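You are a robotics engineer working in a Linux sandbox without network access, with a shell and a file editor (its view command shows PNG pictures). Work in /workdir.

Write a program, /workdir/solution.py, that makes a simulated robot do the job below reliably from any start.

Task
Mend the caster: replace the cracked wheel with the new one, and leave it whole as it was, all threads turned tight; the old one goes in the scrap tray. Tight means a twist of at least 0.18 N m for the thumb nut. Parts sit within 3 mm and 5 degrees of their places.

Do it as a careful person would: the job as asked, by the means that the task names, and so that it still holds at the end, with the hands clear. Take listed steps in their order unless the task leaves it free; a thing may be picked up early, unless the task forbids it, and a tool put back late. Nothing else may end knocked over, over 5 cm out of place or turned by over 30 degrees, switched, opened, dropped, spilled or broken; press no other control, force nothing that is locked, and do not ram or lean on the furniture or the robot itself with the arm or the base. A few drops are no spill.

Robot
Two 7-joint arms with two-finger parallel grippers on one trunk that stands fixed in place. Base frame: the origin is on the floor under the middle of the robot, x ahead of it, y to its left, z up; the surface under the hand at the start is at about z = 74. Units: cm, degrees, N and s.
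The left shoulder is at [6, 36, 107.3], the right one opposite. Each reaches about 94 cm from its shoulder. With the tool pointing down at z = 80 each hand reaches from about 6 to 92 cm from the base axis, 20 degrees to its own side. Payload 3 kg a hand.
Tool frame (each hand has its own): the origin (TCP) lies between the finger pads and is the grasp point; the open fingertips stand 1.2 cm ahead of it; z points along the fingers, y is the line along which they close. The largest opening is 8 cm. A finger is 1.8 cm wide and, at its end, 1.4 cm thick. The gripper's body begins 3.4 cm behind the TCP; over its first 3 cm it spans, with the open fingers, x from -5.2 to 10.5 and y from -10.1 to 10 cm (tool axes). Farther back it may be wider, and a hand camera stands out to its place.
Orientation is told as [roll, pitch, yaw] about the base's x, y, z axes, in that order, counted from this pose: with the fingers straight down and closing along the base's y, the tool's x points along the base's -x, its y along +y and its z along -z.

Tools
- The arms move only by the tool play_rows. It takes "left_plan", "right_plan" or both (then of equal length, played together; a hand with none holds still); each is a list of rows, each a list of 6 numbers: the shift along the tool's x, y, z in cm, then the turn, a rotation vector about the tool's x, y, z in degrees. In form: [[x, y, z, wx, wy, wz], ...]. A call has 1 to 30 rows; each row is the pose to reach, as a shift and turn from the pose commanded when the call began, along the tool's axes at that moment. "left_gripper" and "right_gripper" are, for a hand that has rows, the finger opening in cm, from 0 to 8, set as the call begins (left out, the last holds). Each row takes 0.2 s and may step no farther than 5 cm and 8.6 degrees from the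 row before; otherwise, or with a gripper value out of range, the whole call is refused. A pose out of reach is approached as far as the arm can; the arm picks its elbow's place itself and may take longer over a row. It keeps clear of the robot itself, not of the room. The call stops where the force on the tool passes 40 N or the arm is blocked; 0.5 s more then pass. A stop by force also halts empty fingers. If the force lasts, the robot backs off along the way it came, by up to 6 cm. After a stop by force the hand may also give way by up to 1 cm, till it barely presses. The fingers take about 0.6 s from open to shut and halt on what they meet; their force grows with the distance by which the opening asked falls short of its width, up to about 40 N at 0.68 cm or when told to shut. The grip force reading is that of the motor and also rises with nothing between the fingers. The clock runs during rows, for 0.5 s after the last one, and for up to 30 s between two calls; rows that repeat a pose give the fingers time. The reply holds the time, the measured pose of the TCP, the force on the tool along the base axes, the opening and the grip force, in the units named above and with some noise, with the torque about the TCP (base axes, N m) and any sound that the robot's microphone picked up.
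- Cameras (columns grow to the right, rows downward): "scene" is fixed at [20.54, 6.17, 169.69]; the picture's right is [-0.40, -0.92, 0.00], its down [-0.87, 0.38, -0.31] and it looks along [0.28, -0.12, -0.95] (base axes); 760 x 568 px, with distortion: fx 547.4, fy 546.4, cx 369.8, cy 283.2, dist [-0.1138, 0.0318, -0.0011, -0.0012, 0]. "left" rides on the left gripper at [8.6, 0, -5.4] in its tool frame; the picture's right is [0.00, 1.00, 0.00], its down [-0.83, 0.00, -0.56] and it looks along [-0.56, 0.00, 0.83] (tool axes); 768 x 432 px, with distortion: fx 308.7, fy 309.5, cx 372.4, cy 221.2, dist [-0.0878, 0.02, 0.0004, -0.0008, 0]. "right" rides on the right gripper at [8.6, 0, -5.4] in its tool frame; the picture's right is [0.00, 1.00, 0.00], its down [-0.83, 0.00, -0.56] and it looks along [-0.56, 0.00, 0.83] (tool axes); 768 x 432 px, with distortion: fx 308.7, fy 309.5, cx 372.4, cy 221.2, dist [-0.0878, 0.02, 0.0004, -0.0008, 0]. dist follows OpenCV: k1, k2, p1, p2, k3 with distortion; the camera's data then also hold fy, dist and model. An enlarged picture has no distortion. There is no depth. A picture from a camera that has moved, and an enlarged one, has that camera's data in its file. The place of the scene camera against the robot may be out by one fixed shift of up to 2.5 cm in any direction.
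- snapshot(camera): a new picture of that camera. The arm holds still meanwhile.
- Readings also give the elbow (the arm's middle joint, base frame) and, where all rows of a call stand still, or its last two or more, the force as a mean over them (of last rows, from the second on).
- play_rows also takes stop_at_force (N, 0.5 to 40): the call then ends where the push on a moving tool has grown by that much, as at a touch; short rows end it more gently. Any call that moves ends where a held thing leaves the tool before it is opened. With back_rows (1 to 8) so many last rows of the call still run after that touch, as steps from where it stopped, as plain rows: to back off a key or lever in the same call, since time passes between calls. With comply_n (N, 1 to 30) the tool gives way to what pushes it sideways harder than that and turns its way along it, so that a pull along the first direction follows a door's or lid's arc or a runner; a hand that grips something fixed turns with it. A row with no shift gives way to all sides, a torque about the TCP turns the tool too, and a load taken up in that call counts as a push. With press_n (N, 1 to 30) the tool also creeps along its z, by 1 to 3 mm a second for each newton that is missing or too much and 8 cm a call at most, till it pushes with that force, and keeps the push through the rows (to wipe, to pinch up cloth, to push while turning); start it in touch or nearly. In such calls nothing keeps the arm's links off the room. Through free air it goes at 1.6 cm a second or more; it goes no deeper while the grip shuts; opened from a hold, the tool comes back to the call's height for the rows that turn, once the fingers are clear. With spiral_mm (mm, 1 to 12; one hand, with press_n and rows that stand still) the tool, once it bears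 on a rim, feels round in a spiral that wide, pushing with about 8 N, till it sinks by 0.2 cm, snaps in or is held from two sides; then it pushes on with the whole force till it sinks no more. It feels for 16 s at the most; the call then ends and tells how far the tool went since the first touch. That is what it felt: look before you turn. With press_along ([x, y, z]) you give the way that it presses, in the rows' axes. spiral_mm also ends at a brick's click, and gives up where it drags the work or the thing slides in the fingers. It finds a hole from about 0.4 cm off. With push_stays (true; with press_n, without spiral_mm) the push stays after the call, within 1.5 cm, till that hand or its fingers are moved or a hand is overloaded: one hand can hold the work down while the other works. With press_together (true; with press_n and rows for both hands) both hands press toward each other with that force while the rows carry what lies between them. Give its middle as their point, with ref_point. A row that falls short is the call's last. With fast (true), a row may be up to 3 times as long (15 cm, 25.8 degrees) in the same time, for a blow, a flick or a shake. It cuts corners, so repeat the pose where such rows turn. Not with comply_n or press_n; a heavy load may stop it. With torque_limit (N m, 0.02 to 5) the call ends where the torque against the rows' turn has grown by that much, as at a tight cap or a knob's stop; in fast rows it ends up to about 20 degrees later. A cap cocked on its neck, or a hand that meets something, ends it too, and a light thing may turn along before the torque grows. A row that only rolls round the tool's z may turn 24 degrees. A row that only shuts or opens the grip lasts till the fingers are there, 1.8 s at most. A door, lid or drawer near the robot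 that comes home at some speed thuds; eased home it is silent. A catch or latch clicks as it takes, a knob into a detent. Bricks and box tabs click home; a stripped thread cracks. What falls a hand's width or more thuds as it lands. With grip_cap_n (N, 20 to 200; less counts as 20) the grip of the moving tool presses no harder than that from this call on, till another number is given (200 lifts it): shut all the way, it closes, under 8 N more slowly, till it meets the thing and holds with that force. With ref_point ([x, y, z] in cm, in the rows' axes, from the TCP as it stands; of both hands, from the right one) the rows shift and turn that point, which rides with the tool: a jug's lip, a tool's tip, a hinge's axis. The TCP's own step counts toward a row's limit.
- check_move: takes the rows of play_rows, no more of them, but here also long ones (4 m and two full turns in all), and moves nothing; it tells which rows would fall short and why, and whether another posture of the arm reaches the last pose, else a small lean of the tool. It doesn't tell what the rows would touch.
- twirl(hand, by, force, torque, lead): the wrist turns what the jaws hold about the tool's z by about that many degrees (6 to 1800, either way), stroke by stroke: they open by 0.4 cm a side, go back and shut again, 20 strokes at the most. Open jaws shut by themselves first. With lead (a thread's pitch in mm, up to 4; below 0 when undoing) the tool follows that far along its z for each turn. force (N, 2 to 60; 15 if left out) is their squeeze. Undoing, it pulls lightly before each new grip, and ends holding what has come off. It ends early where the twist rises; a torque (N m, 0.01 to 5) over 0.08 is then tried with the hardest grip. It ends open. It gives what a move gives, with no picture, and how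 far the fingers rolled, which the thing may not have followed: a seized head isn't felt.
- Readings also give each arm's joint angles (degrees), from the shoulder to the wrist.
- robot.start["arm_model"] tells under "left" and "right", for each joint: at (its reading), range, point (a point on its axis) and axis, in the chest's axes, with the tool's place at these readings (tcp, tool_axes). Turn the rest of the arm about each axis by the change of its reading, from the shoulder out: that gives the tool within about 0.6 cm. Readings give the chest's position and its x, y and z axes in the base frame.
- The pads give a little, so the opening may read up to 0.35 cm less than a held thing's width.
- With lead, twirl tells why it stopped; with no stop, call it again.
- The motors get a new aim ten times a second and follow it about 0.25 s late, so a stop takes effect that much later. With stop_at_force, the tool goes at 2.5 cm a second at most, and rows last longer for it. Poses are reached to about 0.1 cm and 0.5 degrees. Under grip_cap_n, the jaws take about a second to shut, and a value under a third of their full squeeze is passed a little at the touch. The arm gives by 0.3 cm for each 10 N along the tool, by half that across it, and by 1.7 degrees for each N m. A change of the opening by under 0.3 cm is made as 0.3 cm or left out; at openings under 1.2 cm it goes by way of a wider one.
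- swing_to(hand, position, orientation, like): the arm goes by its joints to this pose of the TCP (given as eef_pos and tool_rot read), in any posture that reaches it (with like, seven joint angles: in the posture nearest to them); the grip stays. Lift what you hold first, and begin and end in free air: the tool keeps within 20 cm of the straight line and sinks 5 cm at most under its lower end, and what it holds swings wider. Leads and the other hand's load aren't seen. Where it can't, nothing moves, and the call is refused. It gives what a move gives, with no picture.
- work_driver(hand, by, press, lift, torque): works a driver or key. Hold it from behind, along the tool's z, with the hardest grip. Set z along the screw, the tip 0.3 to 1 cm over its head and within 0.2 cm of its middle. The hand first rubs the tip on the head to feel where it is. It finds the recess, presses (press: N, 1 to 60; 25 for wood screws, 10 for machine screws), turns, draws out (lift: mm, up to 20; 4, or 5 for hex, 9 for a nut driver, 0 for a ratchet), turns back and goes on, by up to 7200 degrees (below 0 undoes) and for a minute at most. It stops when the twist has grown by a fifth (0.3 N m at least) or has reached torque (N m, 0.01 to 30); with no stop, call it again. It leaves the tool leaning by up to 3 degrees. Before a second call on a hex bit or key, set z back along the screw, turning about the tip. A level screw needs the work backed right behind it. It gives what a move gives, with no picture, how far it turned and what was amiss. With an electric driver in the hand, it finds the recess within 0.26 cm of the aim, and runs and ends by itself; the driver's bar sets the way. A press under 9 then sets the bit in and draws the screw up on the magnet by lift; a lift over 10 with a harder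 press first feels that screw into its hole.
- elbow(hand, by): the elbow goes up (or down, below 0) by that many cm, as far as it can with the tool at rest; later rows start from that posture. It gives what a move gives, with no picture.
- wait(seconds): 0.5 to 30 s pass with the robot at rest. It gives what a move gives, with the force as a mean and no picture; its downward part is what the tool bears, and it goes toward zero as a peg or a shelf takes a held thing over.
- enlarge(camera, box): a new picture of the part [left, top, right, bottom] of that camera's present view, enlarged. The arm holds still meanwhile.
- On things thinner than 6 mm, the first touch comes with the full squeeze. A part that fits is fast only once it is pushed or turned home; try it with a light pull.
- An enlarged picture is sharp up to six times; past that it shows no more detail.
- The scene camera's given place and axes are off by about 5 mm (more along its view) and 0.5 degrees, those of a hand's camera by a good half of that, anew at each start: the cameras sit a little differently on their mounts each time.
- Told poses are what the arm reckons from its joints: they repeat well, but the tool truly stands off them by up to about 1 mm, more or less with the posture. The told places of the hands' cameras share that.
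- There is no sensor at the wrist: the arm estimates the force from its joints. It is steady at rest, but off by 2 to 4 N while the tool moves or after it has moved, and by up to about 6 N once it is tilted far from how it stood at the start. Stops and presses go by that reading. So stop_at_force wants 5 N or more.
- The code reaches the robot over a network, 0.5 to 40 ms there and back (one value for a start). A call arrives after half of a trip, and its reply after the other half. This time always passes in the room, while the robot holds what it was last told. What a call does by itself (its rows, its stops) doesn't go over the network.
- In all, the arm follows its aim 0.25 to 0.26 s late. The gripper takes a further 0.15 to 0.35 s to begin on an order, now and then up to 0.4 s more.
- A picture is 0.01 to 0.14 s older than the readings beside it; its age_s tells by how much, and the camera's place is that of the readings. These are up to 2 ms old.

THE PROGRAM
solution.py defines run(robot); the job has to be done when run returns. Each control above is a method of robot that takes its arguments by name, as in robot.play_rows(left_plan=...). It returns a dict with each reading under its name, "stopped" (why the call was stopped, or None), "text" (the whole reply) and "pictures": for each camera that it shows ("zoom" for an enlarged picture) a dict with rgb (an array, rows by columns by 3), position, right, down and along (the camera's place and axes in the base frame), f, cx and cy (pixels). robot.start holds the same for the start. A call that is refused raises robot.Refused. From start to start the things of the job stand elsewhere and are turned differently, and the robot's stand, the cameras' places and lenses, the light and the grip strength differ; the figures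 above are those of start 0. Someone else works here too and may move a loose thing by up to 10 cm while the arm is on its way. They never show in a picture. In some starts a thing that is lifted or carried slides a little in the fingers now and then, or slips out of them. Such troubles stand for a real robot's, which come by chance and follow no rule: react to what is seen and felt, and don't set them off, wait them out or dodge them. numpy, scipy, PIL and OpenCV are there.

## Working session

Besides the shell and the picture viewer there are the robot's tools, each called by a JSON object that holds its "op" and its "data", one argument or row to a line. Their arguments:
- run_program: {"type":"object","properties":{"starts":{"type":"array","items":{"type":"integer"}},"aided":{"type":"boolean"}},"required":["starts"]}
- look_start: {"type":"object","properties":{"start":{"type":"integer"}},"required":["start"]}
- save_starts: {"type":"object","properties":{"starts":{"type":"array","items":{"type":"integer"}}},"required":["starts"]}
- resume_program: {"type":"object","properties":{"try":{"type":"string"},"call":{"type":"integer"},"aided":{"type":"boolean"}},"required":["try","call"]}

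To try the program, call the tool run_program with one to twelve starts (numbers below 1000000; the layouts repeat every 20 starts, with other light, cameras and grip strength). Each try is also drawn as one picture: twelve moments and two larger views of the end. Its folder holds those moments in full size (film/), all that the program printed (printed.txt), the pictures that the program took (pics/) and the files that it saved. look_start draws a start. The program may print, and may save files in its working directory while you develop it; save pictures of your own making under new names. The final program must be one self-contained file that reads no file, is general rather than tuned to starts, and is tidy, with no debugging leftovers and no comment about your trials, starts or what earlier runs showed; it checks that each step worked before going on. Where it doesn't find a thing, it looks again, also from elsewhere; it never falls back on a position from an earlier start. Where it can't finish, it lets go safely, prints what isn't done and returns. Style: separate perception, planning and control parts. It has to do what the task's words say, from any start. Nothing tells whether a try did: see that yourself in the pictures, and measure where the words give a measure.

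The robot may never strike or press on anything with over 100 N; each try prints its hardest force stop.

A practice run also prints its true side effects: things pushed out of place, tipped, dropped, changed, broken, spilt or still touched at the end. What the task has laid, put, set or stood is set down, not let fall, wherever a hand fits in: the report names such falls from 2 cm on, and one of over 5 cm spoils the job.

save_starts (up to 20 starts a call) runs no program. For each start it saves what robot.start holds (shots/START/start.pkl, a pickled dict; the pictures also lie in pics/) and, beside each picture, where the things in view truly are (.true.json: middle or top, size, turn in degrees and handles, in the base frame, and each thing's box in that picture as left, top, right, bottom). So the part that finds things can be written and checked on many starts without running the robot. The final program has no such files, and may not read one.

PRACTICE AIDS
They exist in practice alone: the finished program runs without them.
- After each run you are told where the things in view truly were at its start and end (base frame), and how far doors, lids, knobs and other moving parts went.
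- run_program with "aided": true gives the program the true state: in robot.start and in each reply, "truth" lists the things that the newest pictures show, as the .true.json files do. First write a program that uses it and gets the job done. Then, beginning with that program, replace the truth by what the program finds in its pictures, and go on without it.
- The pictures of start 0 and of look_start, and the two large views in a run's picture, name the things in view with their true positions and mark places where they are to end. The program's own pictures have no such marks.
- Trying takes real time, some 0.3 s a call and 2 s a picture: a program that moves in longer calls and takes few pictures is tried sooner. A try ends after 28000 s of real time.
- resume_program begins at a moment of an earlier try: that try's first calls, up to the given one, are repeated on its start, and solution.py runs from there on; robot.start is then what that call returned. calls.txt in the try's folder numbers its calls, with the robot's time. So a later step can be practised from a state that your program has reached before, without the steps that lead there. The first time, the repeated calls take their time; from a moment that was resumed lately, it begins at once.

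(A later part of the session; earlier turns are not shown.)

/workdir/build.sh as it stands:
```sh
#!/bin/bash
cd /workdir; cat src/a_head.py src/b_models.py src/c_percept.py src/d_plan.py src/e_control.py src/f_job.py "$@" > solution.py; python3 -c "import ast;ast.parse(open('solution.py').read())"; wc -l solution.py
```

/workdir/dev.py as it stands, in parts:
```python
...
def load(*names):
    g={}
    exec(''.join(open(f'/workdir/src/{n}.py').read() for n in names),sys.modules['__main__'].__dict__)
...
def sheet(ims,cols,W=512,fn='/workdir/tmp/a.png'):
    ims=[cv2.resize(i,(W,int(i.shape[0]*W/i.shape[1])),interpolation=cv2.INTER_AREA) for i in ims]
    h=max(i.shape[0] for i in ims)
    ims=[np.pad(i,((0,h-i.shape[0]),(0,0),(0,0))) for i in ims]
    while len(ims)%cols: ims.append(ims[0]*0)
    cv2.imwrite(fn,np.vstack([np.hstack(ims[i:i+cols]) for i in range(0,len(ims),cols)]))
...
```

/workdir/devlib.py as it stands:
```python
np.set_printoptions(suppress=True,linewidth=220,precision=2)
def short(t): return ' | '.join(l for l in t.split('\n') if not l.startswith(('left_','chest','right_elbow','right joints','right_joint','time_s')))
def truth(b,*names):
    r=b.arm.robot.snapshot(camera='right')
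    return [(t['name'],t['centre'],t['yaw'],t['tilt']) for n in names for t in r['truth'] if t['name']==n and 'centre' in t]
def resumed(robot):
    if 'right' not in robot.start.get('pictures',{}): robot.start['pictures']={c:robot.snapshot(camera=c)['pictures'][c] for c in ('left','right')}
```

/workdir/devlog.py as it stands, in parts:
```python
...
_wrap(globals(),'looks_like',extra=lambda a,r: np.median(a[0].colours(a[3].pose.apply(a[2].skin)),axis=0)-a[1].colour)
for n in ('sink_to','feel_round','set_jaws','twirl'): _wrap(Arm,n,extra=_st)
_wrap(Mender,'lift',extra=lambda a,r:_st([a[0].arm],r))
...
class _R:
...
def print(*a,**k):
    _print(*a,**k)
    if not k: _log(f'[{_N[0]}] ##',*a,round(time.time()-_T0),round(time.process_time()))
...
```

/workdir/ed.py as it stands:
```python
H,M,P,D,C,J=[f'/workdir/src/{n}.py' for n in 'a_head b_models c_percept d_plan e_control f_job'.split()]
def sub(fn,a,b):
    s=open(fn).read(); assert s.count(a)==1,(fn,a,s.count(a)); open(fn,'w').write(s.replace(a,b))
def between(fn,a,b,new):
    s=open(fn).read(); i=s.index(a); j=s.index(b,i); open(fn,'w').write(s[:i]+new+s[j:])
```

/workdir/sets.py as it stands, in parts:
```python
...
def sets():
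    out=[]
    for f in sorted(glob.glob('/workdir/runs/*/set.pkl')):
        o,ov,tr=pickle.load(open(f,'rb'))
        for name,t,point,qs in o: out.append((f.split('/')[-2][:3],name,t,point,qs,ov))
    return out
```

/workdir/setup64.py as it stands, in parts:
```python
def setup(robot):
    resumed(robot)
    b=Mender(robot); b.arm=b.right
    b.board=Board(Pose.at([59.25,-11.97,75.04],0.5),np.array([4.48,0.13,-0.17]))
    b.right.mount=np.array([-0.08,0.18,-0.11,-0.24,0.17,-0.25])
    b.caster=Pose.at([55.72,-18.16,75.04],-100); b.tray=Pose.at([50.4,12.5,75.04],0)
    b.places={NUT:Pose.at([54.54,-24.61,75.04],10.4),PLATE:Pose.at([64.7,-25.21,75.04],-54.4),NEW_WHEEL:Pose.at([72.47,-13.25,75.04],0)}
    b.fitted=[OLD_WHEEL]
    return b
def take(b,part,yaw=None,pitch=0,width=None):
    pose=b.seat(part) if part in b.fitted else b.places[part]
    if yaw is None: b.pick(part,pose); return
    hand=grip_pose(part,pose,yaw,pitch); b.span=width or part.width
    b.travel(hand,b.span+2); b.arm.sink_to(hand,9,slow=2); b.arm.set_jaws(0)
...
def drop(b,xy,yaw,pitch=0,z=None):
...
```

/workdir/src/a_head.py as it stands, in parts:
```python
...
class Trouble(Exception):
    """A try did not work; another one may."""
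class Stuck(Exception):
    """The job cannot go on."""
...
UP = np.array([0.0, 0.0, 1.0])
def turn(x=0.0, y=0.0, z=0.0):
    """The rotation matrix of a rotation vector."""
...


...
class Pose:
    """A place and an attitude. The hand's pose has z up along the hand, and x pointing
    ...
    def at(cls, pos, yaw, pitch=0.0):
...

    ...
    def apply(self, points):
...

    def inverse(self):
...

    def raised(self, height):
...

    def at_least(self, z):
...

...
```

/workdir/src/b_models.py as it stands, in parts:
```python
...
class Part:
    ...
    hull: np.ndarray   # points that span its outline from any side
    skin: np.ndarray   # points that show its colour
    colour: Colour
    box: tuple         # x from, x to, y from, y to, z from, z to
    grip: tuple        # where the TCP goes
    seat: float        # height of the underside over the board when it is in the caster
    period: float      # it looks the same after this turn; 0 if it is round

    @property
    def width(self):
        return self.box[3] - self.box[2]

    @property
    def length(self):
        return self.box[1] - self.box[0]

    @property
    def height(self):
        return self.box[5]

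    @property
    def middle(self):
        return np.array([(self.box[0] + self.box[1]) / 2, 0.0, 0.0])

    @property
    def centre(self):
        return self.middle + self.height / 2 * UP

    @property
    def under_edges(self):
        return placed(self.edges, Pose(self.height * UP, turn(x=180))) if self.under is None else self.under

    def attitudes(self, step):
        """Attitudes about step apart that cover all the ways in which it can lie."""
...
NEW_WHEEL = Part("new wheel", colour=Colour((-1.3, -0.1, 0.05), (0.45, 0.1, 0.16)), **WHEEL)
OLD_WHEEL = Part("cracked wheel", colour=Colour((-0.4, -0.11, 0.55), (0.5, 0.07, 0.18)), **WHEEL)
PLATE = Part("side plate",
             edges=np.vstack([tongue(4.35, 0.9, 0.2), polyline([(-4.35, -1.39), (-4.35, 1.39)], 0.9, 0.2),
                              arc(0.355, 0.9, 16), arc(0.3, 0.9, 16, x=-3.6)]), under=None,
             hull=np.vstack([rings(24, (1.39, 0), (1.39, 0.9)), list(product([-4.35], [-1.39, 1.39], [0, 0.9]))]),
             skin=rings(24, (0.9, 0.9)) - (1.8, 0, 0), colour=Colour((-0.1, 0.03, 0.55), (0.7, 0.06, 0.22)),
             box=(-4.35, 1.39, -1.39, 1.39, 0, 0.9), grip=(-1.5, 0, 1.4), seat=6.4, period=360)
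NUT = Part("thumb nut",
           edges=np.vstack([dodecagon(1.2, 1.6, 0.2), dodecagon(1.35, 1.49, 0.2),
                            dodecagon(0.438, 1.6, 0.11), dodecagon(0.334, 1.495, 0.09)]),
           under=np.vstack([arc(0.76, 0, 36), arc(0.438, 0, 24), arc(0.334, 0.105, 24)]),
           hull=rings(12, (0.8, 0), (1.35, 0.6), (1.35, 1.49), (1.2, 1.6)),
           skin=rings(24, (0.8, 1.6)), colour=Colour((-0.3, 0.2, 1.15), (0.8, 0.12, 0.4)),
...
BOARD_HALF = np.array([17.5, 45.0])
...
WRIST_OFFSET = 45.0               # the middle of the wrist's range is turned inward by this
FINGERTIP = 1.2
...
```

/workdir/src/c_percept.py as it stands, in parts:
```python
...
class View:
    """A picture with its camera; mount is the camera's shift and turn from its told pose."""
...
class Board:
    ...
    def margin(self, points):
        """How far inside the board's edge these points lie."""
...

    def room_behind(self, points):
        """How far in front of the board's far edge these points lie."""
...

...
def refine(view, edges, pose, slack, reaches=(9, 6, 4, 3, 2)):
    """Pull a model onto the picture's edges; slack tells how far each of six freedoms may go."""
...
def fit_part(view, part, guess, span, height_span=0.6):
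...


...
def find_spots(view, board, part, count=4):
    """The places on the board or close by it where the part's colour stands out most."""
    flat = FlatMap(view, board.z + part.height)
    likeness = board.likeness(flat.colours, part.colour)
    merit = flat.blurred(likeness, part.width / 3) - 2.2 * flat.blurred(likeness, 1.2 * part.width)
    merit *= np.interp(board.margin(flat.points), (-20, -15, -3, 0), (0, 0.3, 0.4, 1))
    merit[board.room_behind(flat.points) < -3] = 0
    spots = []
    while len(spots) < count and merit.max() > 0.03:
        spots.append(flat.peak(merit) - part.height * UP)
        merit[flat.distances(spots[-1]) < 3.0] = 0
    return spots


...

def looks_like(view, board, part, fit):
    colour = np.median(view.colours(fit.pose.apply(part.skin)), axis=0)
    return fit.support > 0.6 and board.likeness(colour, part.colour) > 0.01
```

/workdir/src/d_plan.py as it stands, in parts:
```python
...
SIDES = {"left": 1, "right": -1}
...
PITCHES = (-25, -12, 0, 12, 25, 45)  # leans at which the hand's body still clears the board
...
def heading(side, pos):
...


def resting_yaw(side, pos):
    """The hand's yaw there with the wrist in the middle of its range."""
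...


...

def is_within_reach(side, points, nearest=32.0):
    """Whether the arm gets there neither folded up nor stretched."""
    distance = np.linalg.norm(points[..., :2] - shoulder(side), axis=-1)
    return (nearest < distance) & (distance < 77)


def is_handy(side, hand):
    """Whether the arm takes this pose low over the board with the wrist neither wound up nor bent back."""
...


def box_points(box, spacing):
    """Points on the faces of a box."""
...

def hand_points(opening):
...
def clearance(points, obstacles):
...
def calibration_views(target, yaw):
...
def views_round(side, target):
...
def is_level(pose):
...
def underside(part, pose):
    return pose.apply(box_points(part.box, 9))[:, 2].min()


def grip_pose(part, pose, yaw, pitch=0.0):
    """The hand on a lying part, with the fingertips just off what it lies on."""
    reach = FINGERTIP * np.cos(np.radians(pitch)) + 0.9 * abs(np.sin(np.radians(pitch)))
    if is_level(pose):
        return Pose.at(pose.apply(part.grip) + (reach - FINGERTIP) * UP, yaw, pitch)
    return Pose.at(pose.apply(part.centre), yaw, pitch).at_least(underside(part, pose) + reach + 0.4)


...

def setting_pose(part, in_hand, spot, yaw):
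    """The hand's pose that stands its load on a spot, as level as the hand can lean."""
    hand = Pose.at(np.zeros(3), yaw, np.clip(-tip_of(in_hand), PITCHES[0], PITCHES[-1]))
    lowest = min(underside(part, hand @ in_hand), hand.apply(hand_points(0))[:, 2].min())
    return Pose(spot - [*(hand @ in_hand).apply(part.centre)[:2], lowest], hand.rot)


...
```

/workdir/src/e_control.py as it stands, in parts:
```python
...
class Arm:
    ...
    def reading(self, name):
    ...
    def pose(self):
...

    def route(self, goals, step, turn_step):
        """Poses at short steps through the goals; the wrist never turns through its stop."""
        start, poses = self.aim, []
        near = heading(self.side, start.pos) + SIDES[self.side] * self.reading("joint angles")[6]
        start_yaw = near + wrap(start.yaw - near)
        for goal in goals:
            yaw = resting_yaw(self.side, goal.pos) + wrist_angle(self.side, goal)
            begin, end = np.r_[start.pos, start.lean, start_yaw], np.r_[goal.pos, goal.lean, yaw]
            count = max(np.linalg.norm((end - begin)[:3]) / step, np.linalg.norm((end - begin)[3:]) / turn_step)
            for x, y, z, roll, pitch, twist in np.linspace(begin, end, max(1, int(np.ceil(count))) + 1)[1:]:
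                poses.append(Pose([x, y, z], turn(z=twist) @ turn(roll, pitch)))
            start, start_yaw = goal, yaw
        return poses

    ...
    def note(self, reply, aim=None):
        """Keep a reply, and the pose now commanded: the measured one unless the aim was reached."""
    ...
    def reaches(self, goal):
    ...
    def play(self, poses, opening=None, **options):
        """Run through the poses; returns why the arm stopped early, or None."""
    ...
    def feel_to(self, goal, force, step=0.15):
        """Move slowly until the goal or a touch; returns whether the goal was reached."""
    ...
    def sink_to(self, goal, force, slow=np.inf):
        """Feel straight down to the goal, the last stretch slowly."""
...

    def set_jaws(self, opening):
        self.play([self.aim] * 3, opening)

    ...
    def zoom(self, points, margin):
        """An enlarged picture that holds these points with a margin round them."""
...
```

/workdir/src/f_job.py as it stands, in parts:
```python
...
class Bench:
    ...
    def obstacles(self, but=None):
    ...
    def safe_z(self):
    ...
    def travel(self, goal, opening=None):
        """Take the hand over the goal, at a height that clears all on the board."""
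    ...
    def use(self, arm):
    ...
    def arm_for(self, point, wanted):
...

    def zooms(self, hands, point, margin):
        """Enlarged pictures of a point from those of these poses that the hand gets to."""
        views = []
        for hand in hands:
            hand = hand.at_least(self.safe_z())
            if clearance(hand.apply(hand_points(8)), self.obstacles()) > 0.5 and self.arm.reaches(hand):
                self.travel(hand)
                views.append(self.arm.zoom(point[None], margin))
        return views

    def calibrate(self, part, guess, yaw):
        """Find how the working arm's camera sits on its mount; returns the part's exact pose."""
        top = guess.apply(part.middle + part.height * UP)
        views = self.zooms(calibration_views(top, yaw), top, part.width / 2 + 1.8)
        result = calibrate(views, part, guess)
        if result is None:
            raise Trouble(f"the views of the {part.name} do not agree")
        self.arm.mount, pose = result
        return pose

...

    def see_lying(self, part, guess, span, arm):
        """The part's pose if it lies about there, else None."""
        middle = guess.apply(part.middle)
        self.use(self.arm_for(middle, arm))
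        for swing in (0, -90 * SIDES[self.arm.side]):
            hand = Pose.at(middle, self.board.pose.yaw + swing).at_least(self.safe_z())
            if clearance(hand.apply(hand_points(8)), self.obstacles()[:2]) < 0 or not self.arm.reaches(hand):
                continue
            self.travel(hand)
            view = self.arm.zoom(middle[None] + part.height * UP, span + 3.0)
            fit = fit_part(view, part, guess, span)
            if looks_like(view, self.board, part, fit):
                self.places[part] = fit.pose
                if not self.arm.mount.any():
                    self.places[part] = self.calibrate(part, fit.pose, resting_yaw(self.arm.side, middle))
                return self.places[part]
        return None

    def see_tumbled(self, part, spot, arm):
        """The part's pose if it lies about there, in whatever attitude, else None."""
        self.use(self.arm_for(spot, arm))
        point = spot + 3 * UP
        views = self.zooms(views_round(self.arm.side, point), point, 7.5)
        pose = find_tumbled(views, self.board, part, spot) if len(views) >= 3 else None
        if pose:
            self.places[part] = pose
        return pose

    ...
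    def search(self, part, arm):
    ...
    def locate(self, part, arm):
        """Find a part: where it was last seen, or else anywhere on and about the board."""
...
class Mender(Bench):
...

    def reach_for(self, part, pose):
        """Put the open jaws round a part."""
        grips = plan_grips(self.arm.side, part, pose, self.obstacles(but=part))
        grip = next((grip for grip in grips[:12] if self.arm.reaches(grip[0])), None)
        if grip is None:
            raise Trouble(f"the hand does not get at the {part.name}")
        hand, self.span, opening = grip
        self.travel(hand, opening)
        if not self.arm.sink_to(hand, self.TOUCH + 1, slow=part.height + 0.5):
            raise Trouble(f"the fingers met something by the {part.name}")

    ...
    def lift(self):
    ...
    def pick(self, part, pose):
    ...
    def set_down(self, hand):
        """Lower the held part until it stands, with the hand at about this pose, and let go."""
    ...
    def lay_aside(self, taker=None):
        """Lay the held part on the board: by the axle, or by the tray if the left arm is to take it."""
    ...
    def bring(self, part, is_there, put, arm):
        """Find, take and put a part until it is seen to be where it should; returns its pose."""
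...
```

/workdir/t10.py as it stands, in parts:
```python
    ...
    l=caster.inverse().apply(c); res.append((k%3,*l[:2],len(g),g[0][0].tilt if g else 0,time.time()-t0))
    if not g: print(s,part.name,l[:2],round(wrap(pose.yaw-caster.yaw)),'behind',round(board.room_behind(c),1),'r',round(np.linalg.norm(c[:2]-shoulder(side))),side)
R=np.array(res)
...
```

```bash
cd /workdir && cat > t11.py <<'EOF'
import sys,time,re,glob; from sets import *; from dev import *; from vv import views as VV
load('a_head','b_models','c_percept','d_plan')
PARTS={p.name:p for p in (NUT,PLATE,OLD_WHEEL,NEW_WHEEL)}
for d in sorted(glob.glob('runs/034*')+glob.glob('runs/026*')):
    V=VV(d); out=[]
    for l in open(d+'/log.txt'):
        m=re.search(r'looks_like V(\d+) (.*?) Fit\(P\(\[(.*?)\] y(\S+).*?s([\d.]+)\) -> True',l)
        if not m: continue
        pos=np.array(m[3].split(),float)
        if pos[2]>77: continue
        q=V[int(m[1])]; v=View(pic(q),q['mount']); part=PARTS[m[2]]
        f=refine(v,part.edges,Pose.at(pos,float(m[4])),(1,1,1,20,20,0),reaches=(12,9,6,4,3,2))
        out.append(f'{m[2][:3]} {m[5]}>{f.support:.2f} t{f.pose.tilt:.0f}')
    print(d[-12:],' | '.join(out))
S=sets()
for i in (3,7):
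  r,name,t,point,qs,ov=S[i]
  for q in qs:
    v=View(pic(q),q['mount']); f=fit_part(v,NUT,Pose([*t['centre'][:2],75.04]),1.5); print(t['tilt'],f.pose.pos,f.support)
EOF
python3 t11.py
```

```text
/026_start82 new 1.00>1.00 t0 | thu 0.76>0.74 t1 | sid 1.00>1.00 t0 | cra 0.93>0.93 t0 | new 1.00>1.00 t0 | sid 1.00>1.00 t1 | sid 1.00>1.00 t1 | sid 1.00>1.00 t1 | thu 0.77>0.72 t1
/026_start83 new 1.00>1.00 t0 | thu 0.76>0.77 t1 | sid 1.00>0.99 t0 | cra 0.89>0.89 t0 | new 1.00>1.00 t0 | sid 1.00>0.99 t0 | thu 0.78>0.73 t1
/026_start86 new 1.00>1.00 t0 | thu 0.76>0.77 t1 | sid 1.00>0.99 t0 | cra 0.93>0.92 t0 | cra 0.89>0.92 t0 | new 1.00>1.00 t0 | new 1.00>1.00 t0 | sid 1.00>1.00 t0 | thu 0.76>0.73 t1
/026_start92 new 1.00>1.00 t0 | thu 0.76>0.63 t2 | sid 1.00>1.00 t1 | cra 0.88>0.90 t0 | new 1.00>1.00 t1 | sid 1.00>1.00 t1 | thu 0.79>0.59 t1
/026_start94 new 1.00>1.00 t0 | thu 0.76>0.66 t1 | sid 1.00>0.98 t0 | cra 0.90>0.89 t0 | cra 0.89>0.89 t0 | new 1.00>1.00 t0 | sid 1.00>0.99 t0 | sid 1.00>1.00 t1 | thu 0.78>0.69 t0
/026_start95 new 1.00>1.00 t0 | thu 0.79>0.73 t0 | sid 1.00>1.00 t0 | cra 0.88>0.89 t0 | new 1.00>1.00 t0 | sid 1.00>1.00 t0 | thu 0.76>0.65 t1
034_start100 new 1.00>0.97 t0 | thu 0.79>0.62 t2 | sid 1.00>0.88 t1 | cra 0.99>0.99 t0 | cra 0.99>1.00 t0 | new 1.00>1.00 t0 | new 0.62>1.00 t18 | new 1.00>1.00 t0 | sid 1.00>0.89 t1 | sid 0.99>0.96 t1 | sid 1.00>0.93 t1 | sid 1.00>0.93 t1 | sid 0.99>0.94 t1 | sid 1.00>0.92 t1 | sid 1.00>0.99 t1 | sid 1.00>0.97 t0 | sid 1.00>0.90 t1 | sid 1.00>0.99 t0 | sid 1.00>0.93 t1 | sid 1.00>0.99 t0
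034_start101 new 1.00>1.00 t0 | thu 0.76>0.72 t1 | sid 1.00>0.99 t1 | cra 1.00>1.00 t0 | cra 1.00>1.00 t0 | cra 1.00>1.00 t0 | new 1.00>1.00 t0 | new 0.79>1.00 t29 | new 0.85>1.00 t20
034_start104 new 1.00>1.00 t0 | thu 0.76>0.61 t2 | sid 1.00>0.83 t1 | cra 0.89>0.92 t0 | cra 0.90>0.93 t1 | new 1.00>1.00 t0 | new 1.00>1.00 t0 | new 1.00>1.00 t1 | new 1.00>1.00 t0 | new 1.00>1.00 t0 | new 1.00>1.00 t0 | new 1.00>1.00 t0 | new 1.00>1.00 t0 | new 1.00>1.00 t0 | new 1.00>1.00 t0 | new 1.00>1.00 t0 | new 1.00>1.00 t0
034_start107 new 1.00>1.00 t0 | thu 0.78>0.72 t1 | sid 1.00>1.00 t0 | cra 0.99>1.00 t1
180 [ 50.   -28.69  76.79] 0.6
180 [ 51.35 -26.57  72.79] 0.5666666666666667
180 [ 52.51 -28.93  76.57] 0.5833333333333334
180 [ 52.43 -27.85  76.02] 0.6083333333333333
0 [ 54.18 -24.57  75.24] 0.775
0 [ 54.31 -24.5   75.06] 0.8333333333333334
0 [ 54.36 -24.59  75.18] 0.7416666666666667
0 [ 54.54 -24.52  75.35] 0.7416666666666667
```

```bash
cd /workdir && python3 -c "
from dev import *
sheet([np.clip(255*(cv2.imread(f'shots/{s}/pics/000_scene.png')/255.)**0.7,0,255).astype(np.uint8) for s in range(20)],5,320)"
```

```text
(no output)
```

View /workdir/tmp/a.png

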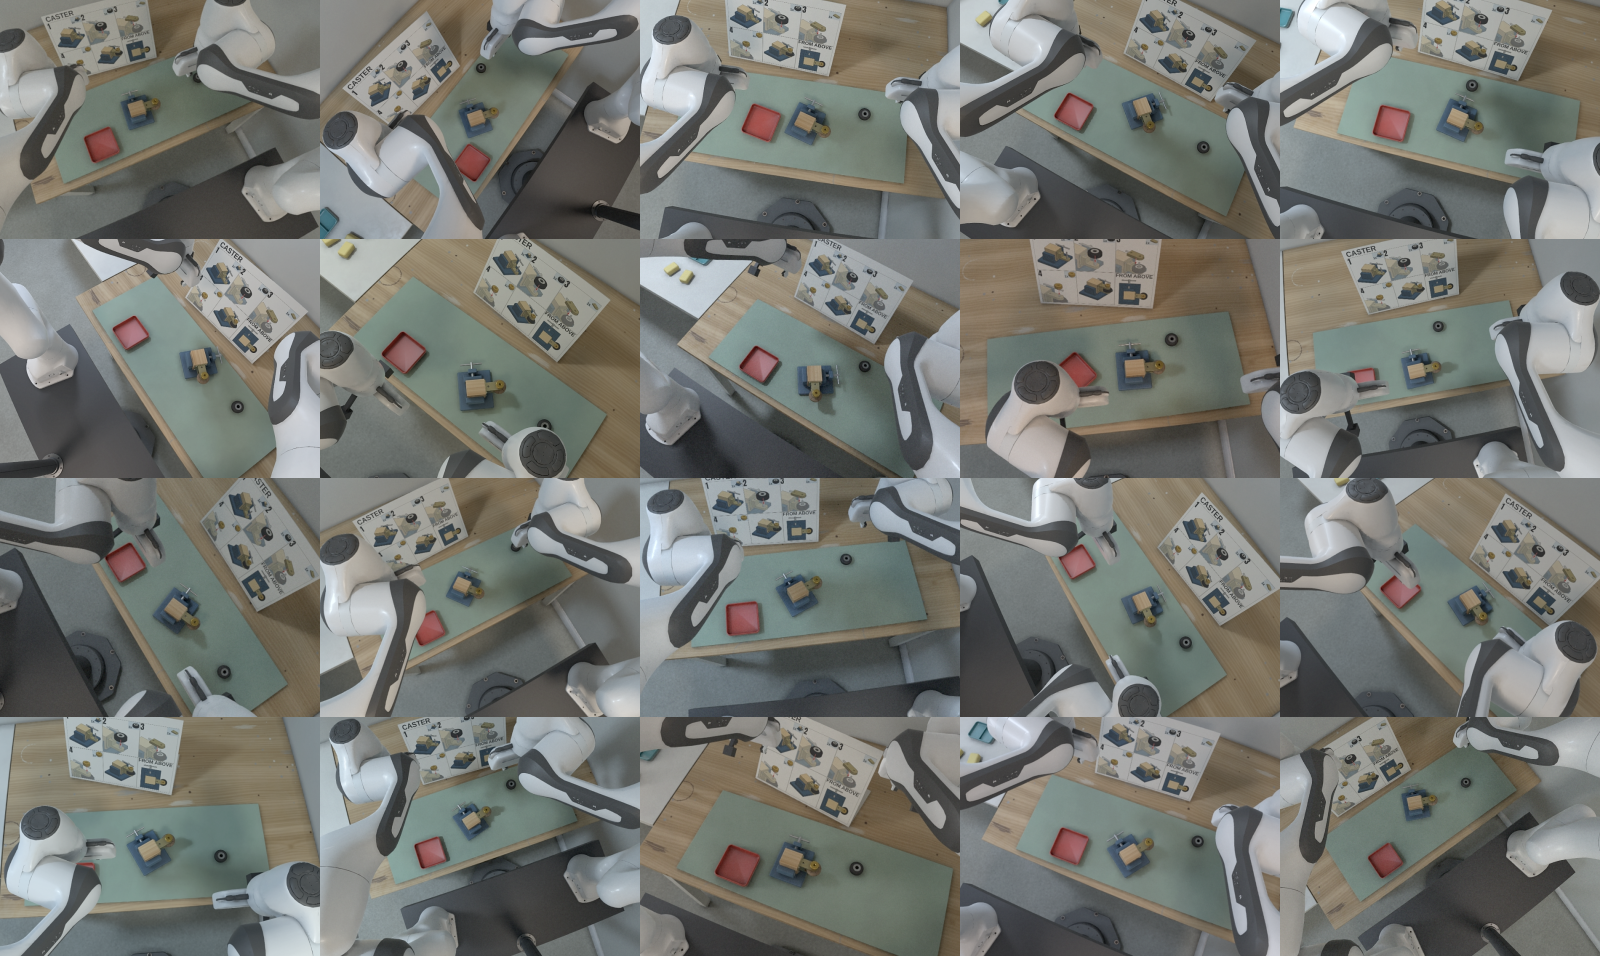

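```bash
cd /workdir && cat > tmp/edit.py <<'EOF'
import sys; sys.path.insert(0,'/workdir')
from ed import *
sub(P,'''    merit[board.room_behind(flat.points) < -3] = 0
''','''    merit[np.abs(board.pose.inverse().apply(flat.points)[..., 0] - 1) > BOARD_HALF[0] + 2] = 0
''')
sub(P,'''def looks_like(view''','''def lies_level(view, part, fit):
    """Whether a level fit is a good one, and stays level when it is free to tip."""
    tipped = refine(view, part.edges, fit.pose, (1, 1, 1, 20, 20, 0), reaches=(12, 9, 6, 4, 3))
    return fit.support > 0.68 and tipped.pose.tilt < 5


def looks_like(view''')
between(J,'    def see_lying(self','    def see_tumbled','''    def see_lying(self, part, guess, span, arm):
        """The part's pose if it lies about there, else None."""
        middle = guess.apply(part.middle)
        self.use(self.arm_for(middle, arm))
        hands = [Pose.at(middle, self.board.pose.yaw - SIDES[self.arm.side] * swing) for swing in (0, 90)]
        for view in self.zooms(hands, middle + part.height * UP, span + 3.0):
            fit = fit_part(view, part, guess, span)
            if not looks_like(view, self.board, part, fit):
                continue
            pose = fit.pose
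            if not lies_level(view, part, fit):
                return self.see_tumbled(part, middle, self.arm)
            if not self.arm.mount.any():
                pose = self.calibrate(part, pose, resting_yaw(self.arm.side, middle))
            self.places[part] = pose
            return pose
        return None

''')
between(J,'    def zooms(self','    def calibrate(self','''    def zooms(self, hands, point, margin):
        """Enlarged pictures of a point, one after another, from those of these poses that the hand gets to."""
        for hand in (hand.at_least(self.safe_z()) for hand in hands):
            if (is_within_reach(self.arm.side, hand.pos, 30, 85) and self.arm.reaches(hand)
                    and clearance(hand.apply(hand_points(8)), self.obstacles()) > 0):
                self.travel(hand)
                yield self.arm.zoom(point[None], margin)

''')
sub(J,'views = self.zooms(calibration_views(top, yaw), top, part.width / 2 + 1.8)','views = list(self.zooms(calibration_views(top, yaw), top, part.width / 2 + 1.8))')
sub(J,'views = self.zooms(views_round(self.arm.side, point), point, 7.5)','views = list(self.zooms(views_round(self.arm.side, point), point, 7.5))')
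sub(D,'def is_within_reach(side, points, nearest=32.0):','def is_within_reach(side, points, nearest=32.0, farthest=77.0):')
sub(D,'(distance < 77)','(distance < farthest)')
sub(D,'''def grip_pose(part, pose, yaw, pitch=0.0):
    """The hand on a lying part, with the fingertips just off what it lies on."""
    reach = FINGERTIP * np.cos(np.radians(pitch)) + 0.9 * abs(np.sin(np.radians(pitch)))
    if is_level(pose):
        return Pose.at(pose.apply(part.grip) + (reach - FINGERTIP) * UP, yaw, pitch)
    return Pose.at(pose.apply(part.centre), yaw, pitch).at_least(underside(part, pose) + reach + 0.4)
''','''def tip_depth(pitch):
    """How far the fingers of a leaning hand reach below the TCP."""
    return FINGERTIP * np.cos(np.radians(pitch)) + 0.9 * abs(np.sin(np.radians(pitch)))


def grip_pose(part, pose, yaw, pitch):
    """The hand on a lying part, with the fingertips just off what it lies on."""
    if is_level(pose):
        return Pose.at(pose.apply(part.grip), yaw, pitch).raised(tip_depth(pitch) - FINGERTIP)
    return Pose.at(pose.apply(part.centre), yaw, pitch).at_least(underside(part, pose) + tip_depth(pitch) + 0.4)
''')
sub(D,'''    return pose.apply(box_points(part.box, 9))[:, 2].min()''','''    return pose.apply(part.hull)[:, 2].min()''')
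sub(D,'''def setting_pose(''','''def plan_drags(side, part, pose, board, obstacles):
    """Ways to draw a part into the open, the roomiest first: the first and the last pose of the shut
    hand, whose fingertips press on its top."""
    def moved(thing, shift):
        return Pose(thing.pos + shift, thing.rot)

    def room_for_part(shift):
        way = [clearance(moved(pose, share * shift).apply(part.hull), obstacles) for share in np.linspace(0, 1, 6)]
        end = pose.apply(part.centre) + shift
        return min(clearance(end[None], obstacles), board.margin(end)) + 20 * min(min(way) - way[0] + 0.1, 0)

    shift = max((turn(z=angle) @ (5.0, 0, 0) for angle in range(0, 360, 20)), key=room_for_part)
    touches = pose.apply([[x, 0, part.height] for x in np.linspace(part.box[0] + 1.0, part.box[1] - 1.0, 3)])
    points, options = hand_points(0), []
    for touch, yaw, pitch in product(touches, range(0, 360, 15), PITCHES):
        hand = Pose.at(touch, yaw, pitch) @ Pose((0.9 * -np.sign(pitch), 0, FINGERTIP))
        if is_handy(side, hand) and is_handy(side, moved(hand, shift)):
            room = min(clearance(hand.apply(points) + share * shift, obstacles) for share in (0, 0.5, 1))
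            options.append((abs(pitch) / 50 - min(room, 1.0), room, hand, moved(hand, shift)))
    return [option[2:] for option in sorted(options, key=lambda option: option[0]) if option[1] > 0.15]


def setting_pose(''')
sub(J,'''        if grip is None:
            raise Trouble(f"the hand does not get at the {part.name}")
''','''        if grip is None:
            self.drag(part, pose)
            raise Trouble(f"the jaws had no room round the {part.name}")
''')
sub(J,'''    def reach_for(self, part, pose):''','''    def drag(self, part, pose):
        """Draw a part into the open with the shut fingers on its top."""
        drags = [] if part in self.fitted else plan_drags(self.arm.side, part, pose, self.board, self.obstacles(but=part))
        start, end = next((drag for drag in drags[:12] if self.arm.reaches(drag[0])), (None, None))
        if start is None:
            raise Stuck(f"the hand does not get at the {part.name}")
        self.travel(start, opening=0)
        self.arm.sink_to(start.raised(-0.3), self.TOUCH - 2, slow=1.5)
        self.arm.play(self.arm.route([Pose([*end.pos[:2], self.arm.aim.pos[2]], end.rot)], 0.3, 2), press_n=self.TOUCH - 2)
        self.places[part] = Pose(pose.pos + end.pos - start.pos, pose.rot)
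        self.lift()
        self.arm.set_jaws(8)

    def reach_for(self, part, pose):''')
between(C,'    @property\n    def is_twisted','    def route(','''    @property
    def is_twisted(self):
        """Whether the upper arm or the forearm has rolled so far that the elbow may swing out."""
        joints = self.reading("joint angles")
        return abs(joints[2]) > 40 or abs(joints[4]) > 75

    def untwist(self):
        """Put the wrist in the middle of its range, and the elbow over the line from shoulder to hand."""
        rest = Pose.at(self.aim.pos, resting_yaw(self.side, self.aim.pos))
        self.play(self.route([rest], 3.0, 7.5) + [rest] * 2)
        if self.is_twisted:
            like = np.array(self.reading("joint angles"))
            like[::2] = -SIDES[self.side] * heading(self.side, rest.pos), 0, 0, -WRIST_OFFSET
            like[5] = abs(like[5])
            self.note(self.robot.swing_to(hand=self.side, position=rest.pos.tolist(),
                                          orientation=[0.0, 0.0, float(rest.yaw)], like=like.tolist()))

''')
EOF
python3 tmp/edit.py
sed -i "s/    if not g: print(s,/    if not g: t1=time.time(); dr=plan_drags(side,part,pose,board,obs); print('drags',len(dr),dr and (round(dr[0][0].tilt),caster.rot.T@(dr[0][1].pos-dr[0][0].pos)),round(time.time()-t1,1),s,/" t10.py
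(python3 t10.py 1 150 > tmp/o1 & python3 t10.py 2 150 > tmp/o2; wait); cat tmp/o1 tmp/o2
```

```text
drags 0 [] 1.4 9 new wheel [1.37 1.39] 97 behind 23.8 r 46 right
drags 0 [] 1.4 9 thumb nut [-0.54 -1.3 ] 135 behind 26.6 r 44 right
drags 22 (25, array([4.46, 2.27, 0.  ])) 2.0 2 side plate [1.58 4.62] -89 behind 16.7 r 58 right
drags 12 (25, array([4.99, 0.35, 0.  ])) 2.2 15 side plate [3.91 1.61] -116 behind 11.6 r 68 right
drags 0 [] 2.1 14 side plate [1.05 0.93] 161 behind 14.4 r 70 right
drags 0 [] 1.9 3 thumb nut [ 1.57 -0.76] 60 behind 20.8 r 56 right
drags 23 (25, array([4.96, 0.61, 0.  ])) 1.7 2 side plate [4.01 2.06] 154 behind 19.9 r 54 right
drags 0 [] 1.0 7 thumb nut [0.5 1.5] 119 behind 26.6 r 41 right
drags 8 (25, array([4.97, 0.52, 0.  ])) 2.0 12 side plate [ 2.73 -0.8 ] 20 behind 16.8 r 60 right
drags 0 [] 2.2 11 thumb nut [0.45 1.23] -1 behind 23.7 r 57 right
0 fail 0.02 pitched 0.3 t 1.1793436193466187
1 fail 0.1 pitched 0.3 t 0.138382887840271
2 fail 0.08 pitched 0.18 t 0.43088590145111083
drags 0 [] 2.1 11 thumb nut [1.32 0.46] -4 behind 24.9 r 56 right
drags 0 [] 2.3 12 thumb nut [0.1  0.64] 144 behind 16.6 r 62 right
drags 39 (25, array([ 3.41, -3.66,  0.  ])) 1.3 5 side plate [ 2.43 -4.06] -178 behind 19.2 r 49 right
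drags 15 (12, array([ 0.52, -4.97,  0.  ])) 2.2 18 side plate [ 5.86 12.11] 163 behind 4.2 r 69 right
drags 5 (12, array([4.99, 0.35, 0.  ])) 2.2 15 side plate [-0.47  6.64] -73 behind 9.1 r 73 right
drags 9 (25, array([2.94, 4.05, 0.  ])) 1.4 19 side plate [1.9  3.48] -153 behind 14.7 r 47 right
drags 14 (25, array([4.94, 0.78, 0.  ])) 2.0 10 side plate [ 3.34 -0.82] -170 behind 17.8 r 58 right
drags 13 (0, array([ 4.96, -0.61,  0.  ])) 1.7 5 side plate [0.63 9.56] 2 behind 5.9 r 58 right
drags 0 [] 2.3 12 thumb nut [ 0.23 -0.11] 156 behind 17.2 r 61 right
0 fail 0.0 pitched 0.1 t 1.173675355911255
1 fail 0.12 pitched 0.3 t 0.1287953472137451
2 fail 0.06 pitched 0.18 t 0.4179216718673706
```

```bash
cd /workdir && cat > tmp/edit.py <<'EOF'
import sys; sys.path.insert(0,'/workdir')
from ed import *
sub(J,'raise Stuck(f"the hand does not get at the {part.name}")','raise Trouble(f"the hand does not get at the {part.name}")')
sub(J,'''        self.arm.play(self.arm.route([Pose([*end.pos[:2], self.arm.aim.pos[2]], end.rot)], 0.3, 2), press_n=self.TOUCH - 2)
''','''        self.arm.slide(end.pos - start.pos, self.TOUCH - 2)
''')
sub(C,'''    def set_jaws(self''','''    def slide(self, shift, force):
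        """Move sideways while pressing down."""
        down = self.TOOL @ self.aim.rot.T @ -UP
        self.play(self.route([Pose(self.aim.pos + shift, self.aim.rot)], 0.3, 2), press_n=force, press_along=down.tolist())

    def set_jaws(self''')
EOF
python3 tmp/edit.py
sed -i "s/for n in ('sink_to','feel_round'/for n in ('slide','sink_to','feel_round'/" devlog.py
cat > e13.py <<'EOF'
def run(robot):
    robot=_R(robot); b=setup(robot); A=b.right
    def tr(part): 
        return [(b.caster.inverse().apply(t['centre']),t['yaw'],t['tilt']) for t in robot.snapshot(camera='scene')['truth'] if t['name']==part.name and 'centre' in t]
    global PITCHES
    keep=PITCHES
    for part,pitches in ((NEW_WHEEL,(0,)),(NUT,(12,)),(PLATE,(0,)),(PLATE,(25,))):
        pose=b.locate(part,A); print(part.name,tr(part)); PITCHES=pitches
        try: b.drag(part,pose)
        except Trouble as t: print(t)
        PITCHES=keep
        print('  expected',b.caster.inverse().apply(b.places[part].apply(part.centre)),'true',tr(part))
    # push the plate in under the fork
    pose=b.locate(PLATE,A); b.pick(PLATE,pose)
    hand=b.caster@Pose.at([8.5,0,0],90); hand=setting_pose(PLATE,b.in_hand,hand.pos,b.caster.yaw+180)
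    b.places.pop(NUT,None)
    b.set_down(hand); b.lift()
    p=b.caster@Pose.at([13.5,0,1.45],180); b.travel(p,0); A.sink_to(p,8); A.feel_to(b.caster@Pose.at([7.0,0,1.45],180),10,0.4); A.feel_to(b.caster@Pose.at([9,0,1.45],180),10,0.4); b.lift(); A.set_jaws(8)
    print('pushed',tr(PLATE))
    b.places.pop(PLATE)
    def put(): print('PUT'); b.lay_aside(); b.done=True
    b.done=False
    b.bring(PLATE,lambda p,q:b.done,put,A)
    print(tr(PLATE))
EOF
./build.sh devlog.py devlib.py setup64.py e13.py
```

```text
1632 solution.py
```

{"op": "resume_program", "data": {
  "try": "025_start64",
  "call": 107,
  "aided": true
}}

```text
start 64: the program crashed; ended at 553 s after 89 calls; force stops 2, the hardest at 40 N; side effects: caster cheek is still touched; picture: runs/035_start64/film.png
truly, at the start (base frame, cm): caster vise middle [58.7, -12.5, 79.0], turned -100.0 degrees; new wheel middle [72.5, -13.3, 75.8], turned -9.0 degrees; side plate middle [56.0, -16.7, 81.8], turned -100.0 degrees; thumb nut middle [55.8, -18.1, 83.0], turned -100.0 degrees; cracked wheel middle [55.8, -18.1, 80.2], turned -100.0 degrees; scrap tray top [50.6, 12.8, 75.3], turned -90.0 degrees; scrap tray middle [50.6, 12.8, 76.0], turned -90.0 degrees; caster work board middle [59.8, -12.1, 74.4], turned -90.0 degrees
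truly, at the end (base frame, cm): caster vise middle [58.7, -12.6, 79.0], turned -101.0 degrees; new wheel middle [72.4, -14.7, 75.8], turned -8.0 degrees; side plate middle [54.3, -26.4, 77.0], turned -100.0 degrees; thumb nut middle [54.6, -24.6, 75.7], turned -165.0 degrees; cracked wheel middle [55.7, -18.1, 80.2], turned -101.0 degrees; scrap tray top [50.6, 12.8, 75.3], turned -90.0 degrees; caster work board middle [59.8, -12.2, 74.4], turned -90.0 degrees; caster leaflet middle [90.3, -10.4, 87.3], turned -93.0 degrees; scrap tray middle [50.6, 12.8, 76.0], turned -90.0 degrees
new wheel [(array([-7.7 , 15.68,  0.76]), -9.0, 0)]
  expected [-2.76 15.63  0.96] true [(array([-6.3 , 15.83,  0.76]), -8.0, 0)]
thumb nut [(array([6.54, 0.02, 0.66]), -170.0, 0)]
  expected [11.58 -0.04  0.75] true [(array([6.54, 0.02, 0.66]), -166.0, 0)]
side plate [(array([4.33, 9.07, 0.26]), -55.0, 0)]
  expected [ 9.04 10.71  0.47] true [(array([5.15, 9.62, 0.26]), -55.0, 0)]
side plate [(array([5.33, 9.71, 0.26]), -55.0, 0)]
  expected [10.05 11.39  0.46] true [(array([ 6.47, 10.11,  0.26]), -55.0, 0)]
Traceback (most recent call last):
  File "solution.py", line 1625, in run
    b.set_down(hand); b.lift()
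    ~~~~~~~~~~^^^^^^
  File "solution.py", line 1550, in w
    r=fn(*a,**k)
  File "solution.py", line 1367, in set_down
    raise Trouble(f"the {part.name} met something on its way down")
<run_path>.Trouble: the side plate met something on its way down
```

```bash
cd /workdir && grep -E 'sink_to|slide' runs/035_start64/log.txt | cut -c1-260
```

```text
[10]     sink_to right P([ 71.21 -13.23  77.85] y15.0 t0.0) 6.00 -> False | at P([ 71.17 -13.15  78.16] y15.1 t0.1) F[0.5, 0.2, -2.4] w0.0 g26.2 stopped in row 10 (right hand): the force on the tool changed by as mu  
[11]     slide right [-0.87 -4.92  0.  ] 6.00 -> None | at P([ 70.3  -18.18  78.  ] y15.1 t0.1) F[0.1, -0.2, -1.9] w0.0 g26.7 None  
[23]     sink_to right P([ 54.08 -24.08  77.65] y-75.0 t12.0) 6.00 -> False | at P([ 54.1  -24.12  78.  ] y-75.2 t11.9) F[1.1, -1.5, -2.9] w0.0 g29.8 stopped in row 9 (right hand): the force on the tool changed by as muc  
[24]     slide right [-0.87 -4.92  0.  ] 6.00 -> None | at P([ 54.02 -25.15  77.97] y-74.7 t11.8) F[2.4, -2.8, -3.7] w1.01 g0.1 stopped in row 6 (right hand): the force on the tool passed its limit   
[36]     sink_to right P([ 63.83 -24.    76.86] y90.0 t0.0) 6.00 -> False | at P([ 63.83 -24.01  77.11] y89.5 t0.1) F[1.0, -1.1, -0.1] w0.0 g28.8 stopped in row 10 (right hand): the force on the tool changed by as mu  
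[37]     slide right [ 0.87 -4.92  0.  ] 6.00 -> None | at P([ 64.29 -26.21  77.15] y89.6 t0.1) F[2.4, -1.1, -1.6] w0.0 g0.0 stopped in row 10 (right hand): the force on the tool passed its limit  
[59]     sink_to right P([ 63.09 -23.11  77.12] y-75.0 t25.0) 6.00 -> False | at P([ 63.13 -23.05  77.4 ] y-74.9 t24.9) F[3.2, -1.9, -0.7] w0.0 g18.4 stopped in row 10 (right hand): the force on the tool changed by as mu  
[60]     slide right [ 0.87 -4.92  0.  ] 6.00 -> None | at P([ 64.01 -27.77  77.36] y-74.6 t25.0) F[0.8, 3.6, 7.9] w0.0 g18.1 None  
[82]     sink_to right P([ 64.43 -26.08  76.45] y125.4 t0.0) 9.00 -> True | at P([ 64.48 -26.08  76.43] y125.3 t0.0) F[1.5, -1.4, -2.2] w4.77 g0.1 None  
[89]     sink_to right P([ 54.21 -26.38  75.75] y80.1 t0.7) 7.00 -> False | at P([ 54.25 -26.36  78.12] y80.2 t0.5) F[0.8, -0.5, -2.2] w2.72 g38.2 stopped in row 3 (right hand): the force on the tool changed by as muc  
```

```bash
cd /workdir && cat > tmp/edit.py <<'EOF'
import sys; sys.path.insert(0,'/workdir')
from ed import *
between(C,'    def slide(self','    def set_jaws(self','')
between(D,'def plan_drags(','def setting_pose(','''def plan_pushes(side, part, pose, board, obstacles, length=6.0):
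    """Ways to push a part into the open with the shut fingers, the best first: the hand's first and last pose."""
    hull, centre, points, options = pose.apply(part.hull), pose.apply(part.centre), hand_points(0), []
    for angle in range(0, 360, 20):
        way = turn(z=angle)[:, 0]
        rooms = [clearance(hull + step * way, obstacles) for step in np.linspace(0, length, 7)]
        gain = min(rooms[-1], board.margin(centre + length * way) - 3) - rooms[0]
        if gain < 1.0 or min(rooms) < min(rooms[0] - 0.3, 0):
            continue
        behind = centre - way * (((centre - hull) @ way).max() + 1.9)
        for yaw, pitch in product(range(0, 360, 30), PITCHES):
            start = Pose.at([*behind[:2], hull[:, 2].min() + tip_depth(pitch) + 0.3], angle + yaw, pitch)
            end = Pose(start.pos + length * way, start.rot)
            if is_handy(side, start) and is_handy(side, end):
                room = min(clearance(start.apply(points), [(pose, part.box)]),
                           *(clearance(start.apply(points) + step * way, obstacles) for step in np.linspace(0, length, 4)))
                if room > 0.15:
                    options.append((abs(pitch) / 25 - gain - 3 * min(room, 0.5), start, end))
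    return [option[1:] for option in sorted(options, key=lambda option: option[0])]


''')
between(J,'    def drag(self','    def reach_for','''    def push_clear(self, part, pose):
        """Push a loose part into the open with the shut fingers."""
        pushes = plan_pushes(self.arm.side, part, pose, self.board, self.obstacles(but=part))
        start, end = next((push for push in pushes[:12] if self.arm.reaches(push[0])), (None, None))
        if start is None:
            raise Trouble(f"the hand does not get at the {part.name}")
        self.travel(start, opening=0)
        if self.arm.sink_to(start, self.TOUCH, slow=part.height + 0.5):
            self.arm.feel_to(end, self.TOUCH, step=0.3)
            self.arm.feel_to(Pose(0.9 * self.arm.aim.pos + 0.1 * start.pos, start.rot), self.TOUCH)
            self.places[part] = Pose(pose.pos + 0.9 * (self.arm.aim.pos - start.pos), pose.rot)
        self.lift()
        self.arm.set_jaws(8)

''')
sub(J,'''            self.drag(part, pose)
''','''            if part not in self.fitted:
                self.push_clear(part, pose)
''')
EOF
python3 tmp/edit.py; sed -i "s/'slide',//" devlog.py
sed -i "s/plan_drags/plan_pushes/" t10.py
(python3 t10.py 1 150 > tmp/o1 & python3 t10.py 2 150 > tmp/o2; wait); cat tmp/o1 tmp/o2
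```

```text
drags 0 [] 2.8 9 new wheel [1.37 1.39] 97 behind 23.8 r 46 right
drags 0 [] 3.6 9 thumb nut [-0.54 -1.3 ] 135 behind 26.6 r 44 right
drags 0 [] 3.0 2 side plate [1.58 4.62] -89 behind 16.7 r 58 right
drags 4 (25, array([ 3.36, -4.97,  0.  ])) 5.0 15 side plate [3.91 1.61] -116 behind 11.6 r 68 right
drags 0 [] 4.4 14 side plate [1.05 0.93] 161 behind 14.4 r 70 right
drags 0 [] 5.1 3 thumb nut [ 1.57 -0.76] 60 behind 20.8 r 56 right
drags 6 (25, array([ 5.03, -3.27,  0.  ])) 4.2 2 side plate [4.01 2.06] 154 behind 19.9 r 54 right
drags 0 [] 1.8 7 thumb nut [0.5 1.5] 119 behind 26.6 r 41 right
drags 0 [] 4.5 12 side plate [ 2.73 -0.8 ] 20 behind 16.8 r 60 right
drags 0 [] 5.9 11 thumb nut [0.45 1.23] -1 behind 23.7 r 57 right
0 fail 0.02 pitched 0.3 t 1.1647435092926026
1 fail 0.1 pitched 0.3 t 0.1380461835861206
2 fail 0.08 pitched 0.18 t 0.4274753570556641
drags 0 [] 6.4 11 thumb nut [1.32 0.46] -4 behind 24.9 r 56 right
drags 0 [] 6.9 12 thumb nut [0.1  0.64] 144 behind 16.6 r 62 right
drags 2 (25, array([-1.75, -5.74,  0.  ])) 2.8 5 side plate [ 2.43 -4.06] -178 behind 19.2 r 49 right
drags 0 [] 1.0 18 side plate [ 5.86 12.11] 163 behind 4.2 r 69 right
drags 0 [] 2.0 15 side plate [-0.47  6.64] -73 behind 9.1 r 73 right
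drags 0 [] 1.8 19 side plate [1.9  3.48] -153 behind 14.7 r 47 right
drags 4 (25, array([-0.1, -6. ,  0. ])) 5.1 10 side plate [ 3.34 -0.82] -170 behind 17.8 r 58 right
drags 0 [] 2.1 5 side plate [0.63 9.56] 2 behind 5.9 r 58 right
drags 0 [] 5.1 12 thumb nut [ 0.23 -0.11] 156 behind 17.2 r 61 right
0 fail 0.0 pitched 0.1 t 1.17927264213562
1 fail 0.12 pitched 0.3 t 0.1285053777694702
2 fail 0.06 pitched 0.18 t 0.4162663793563843
```

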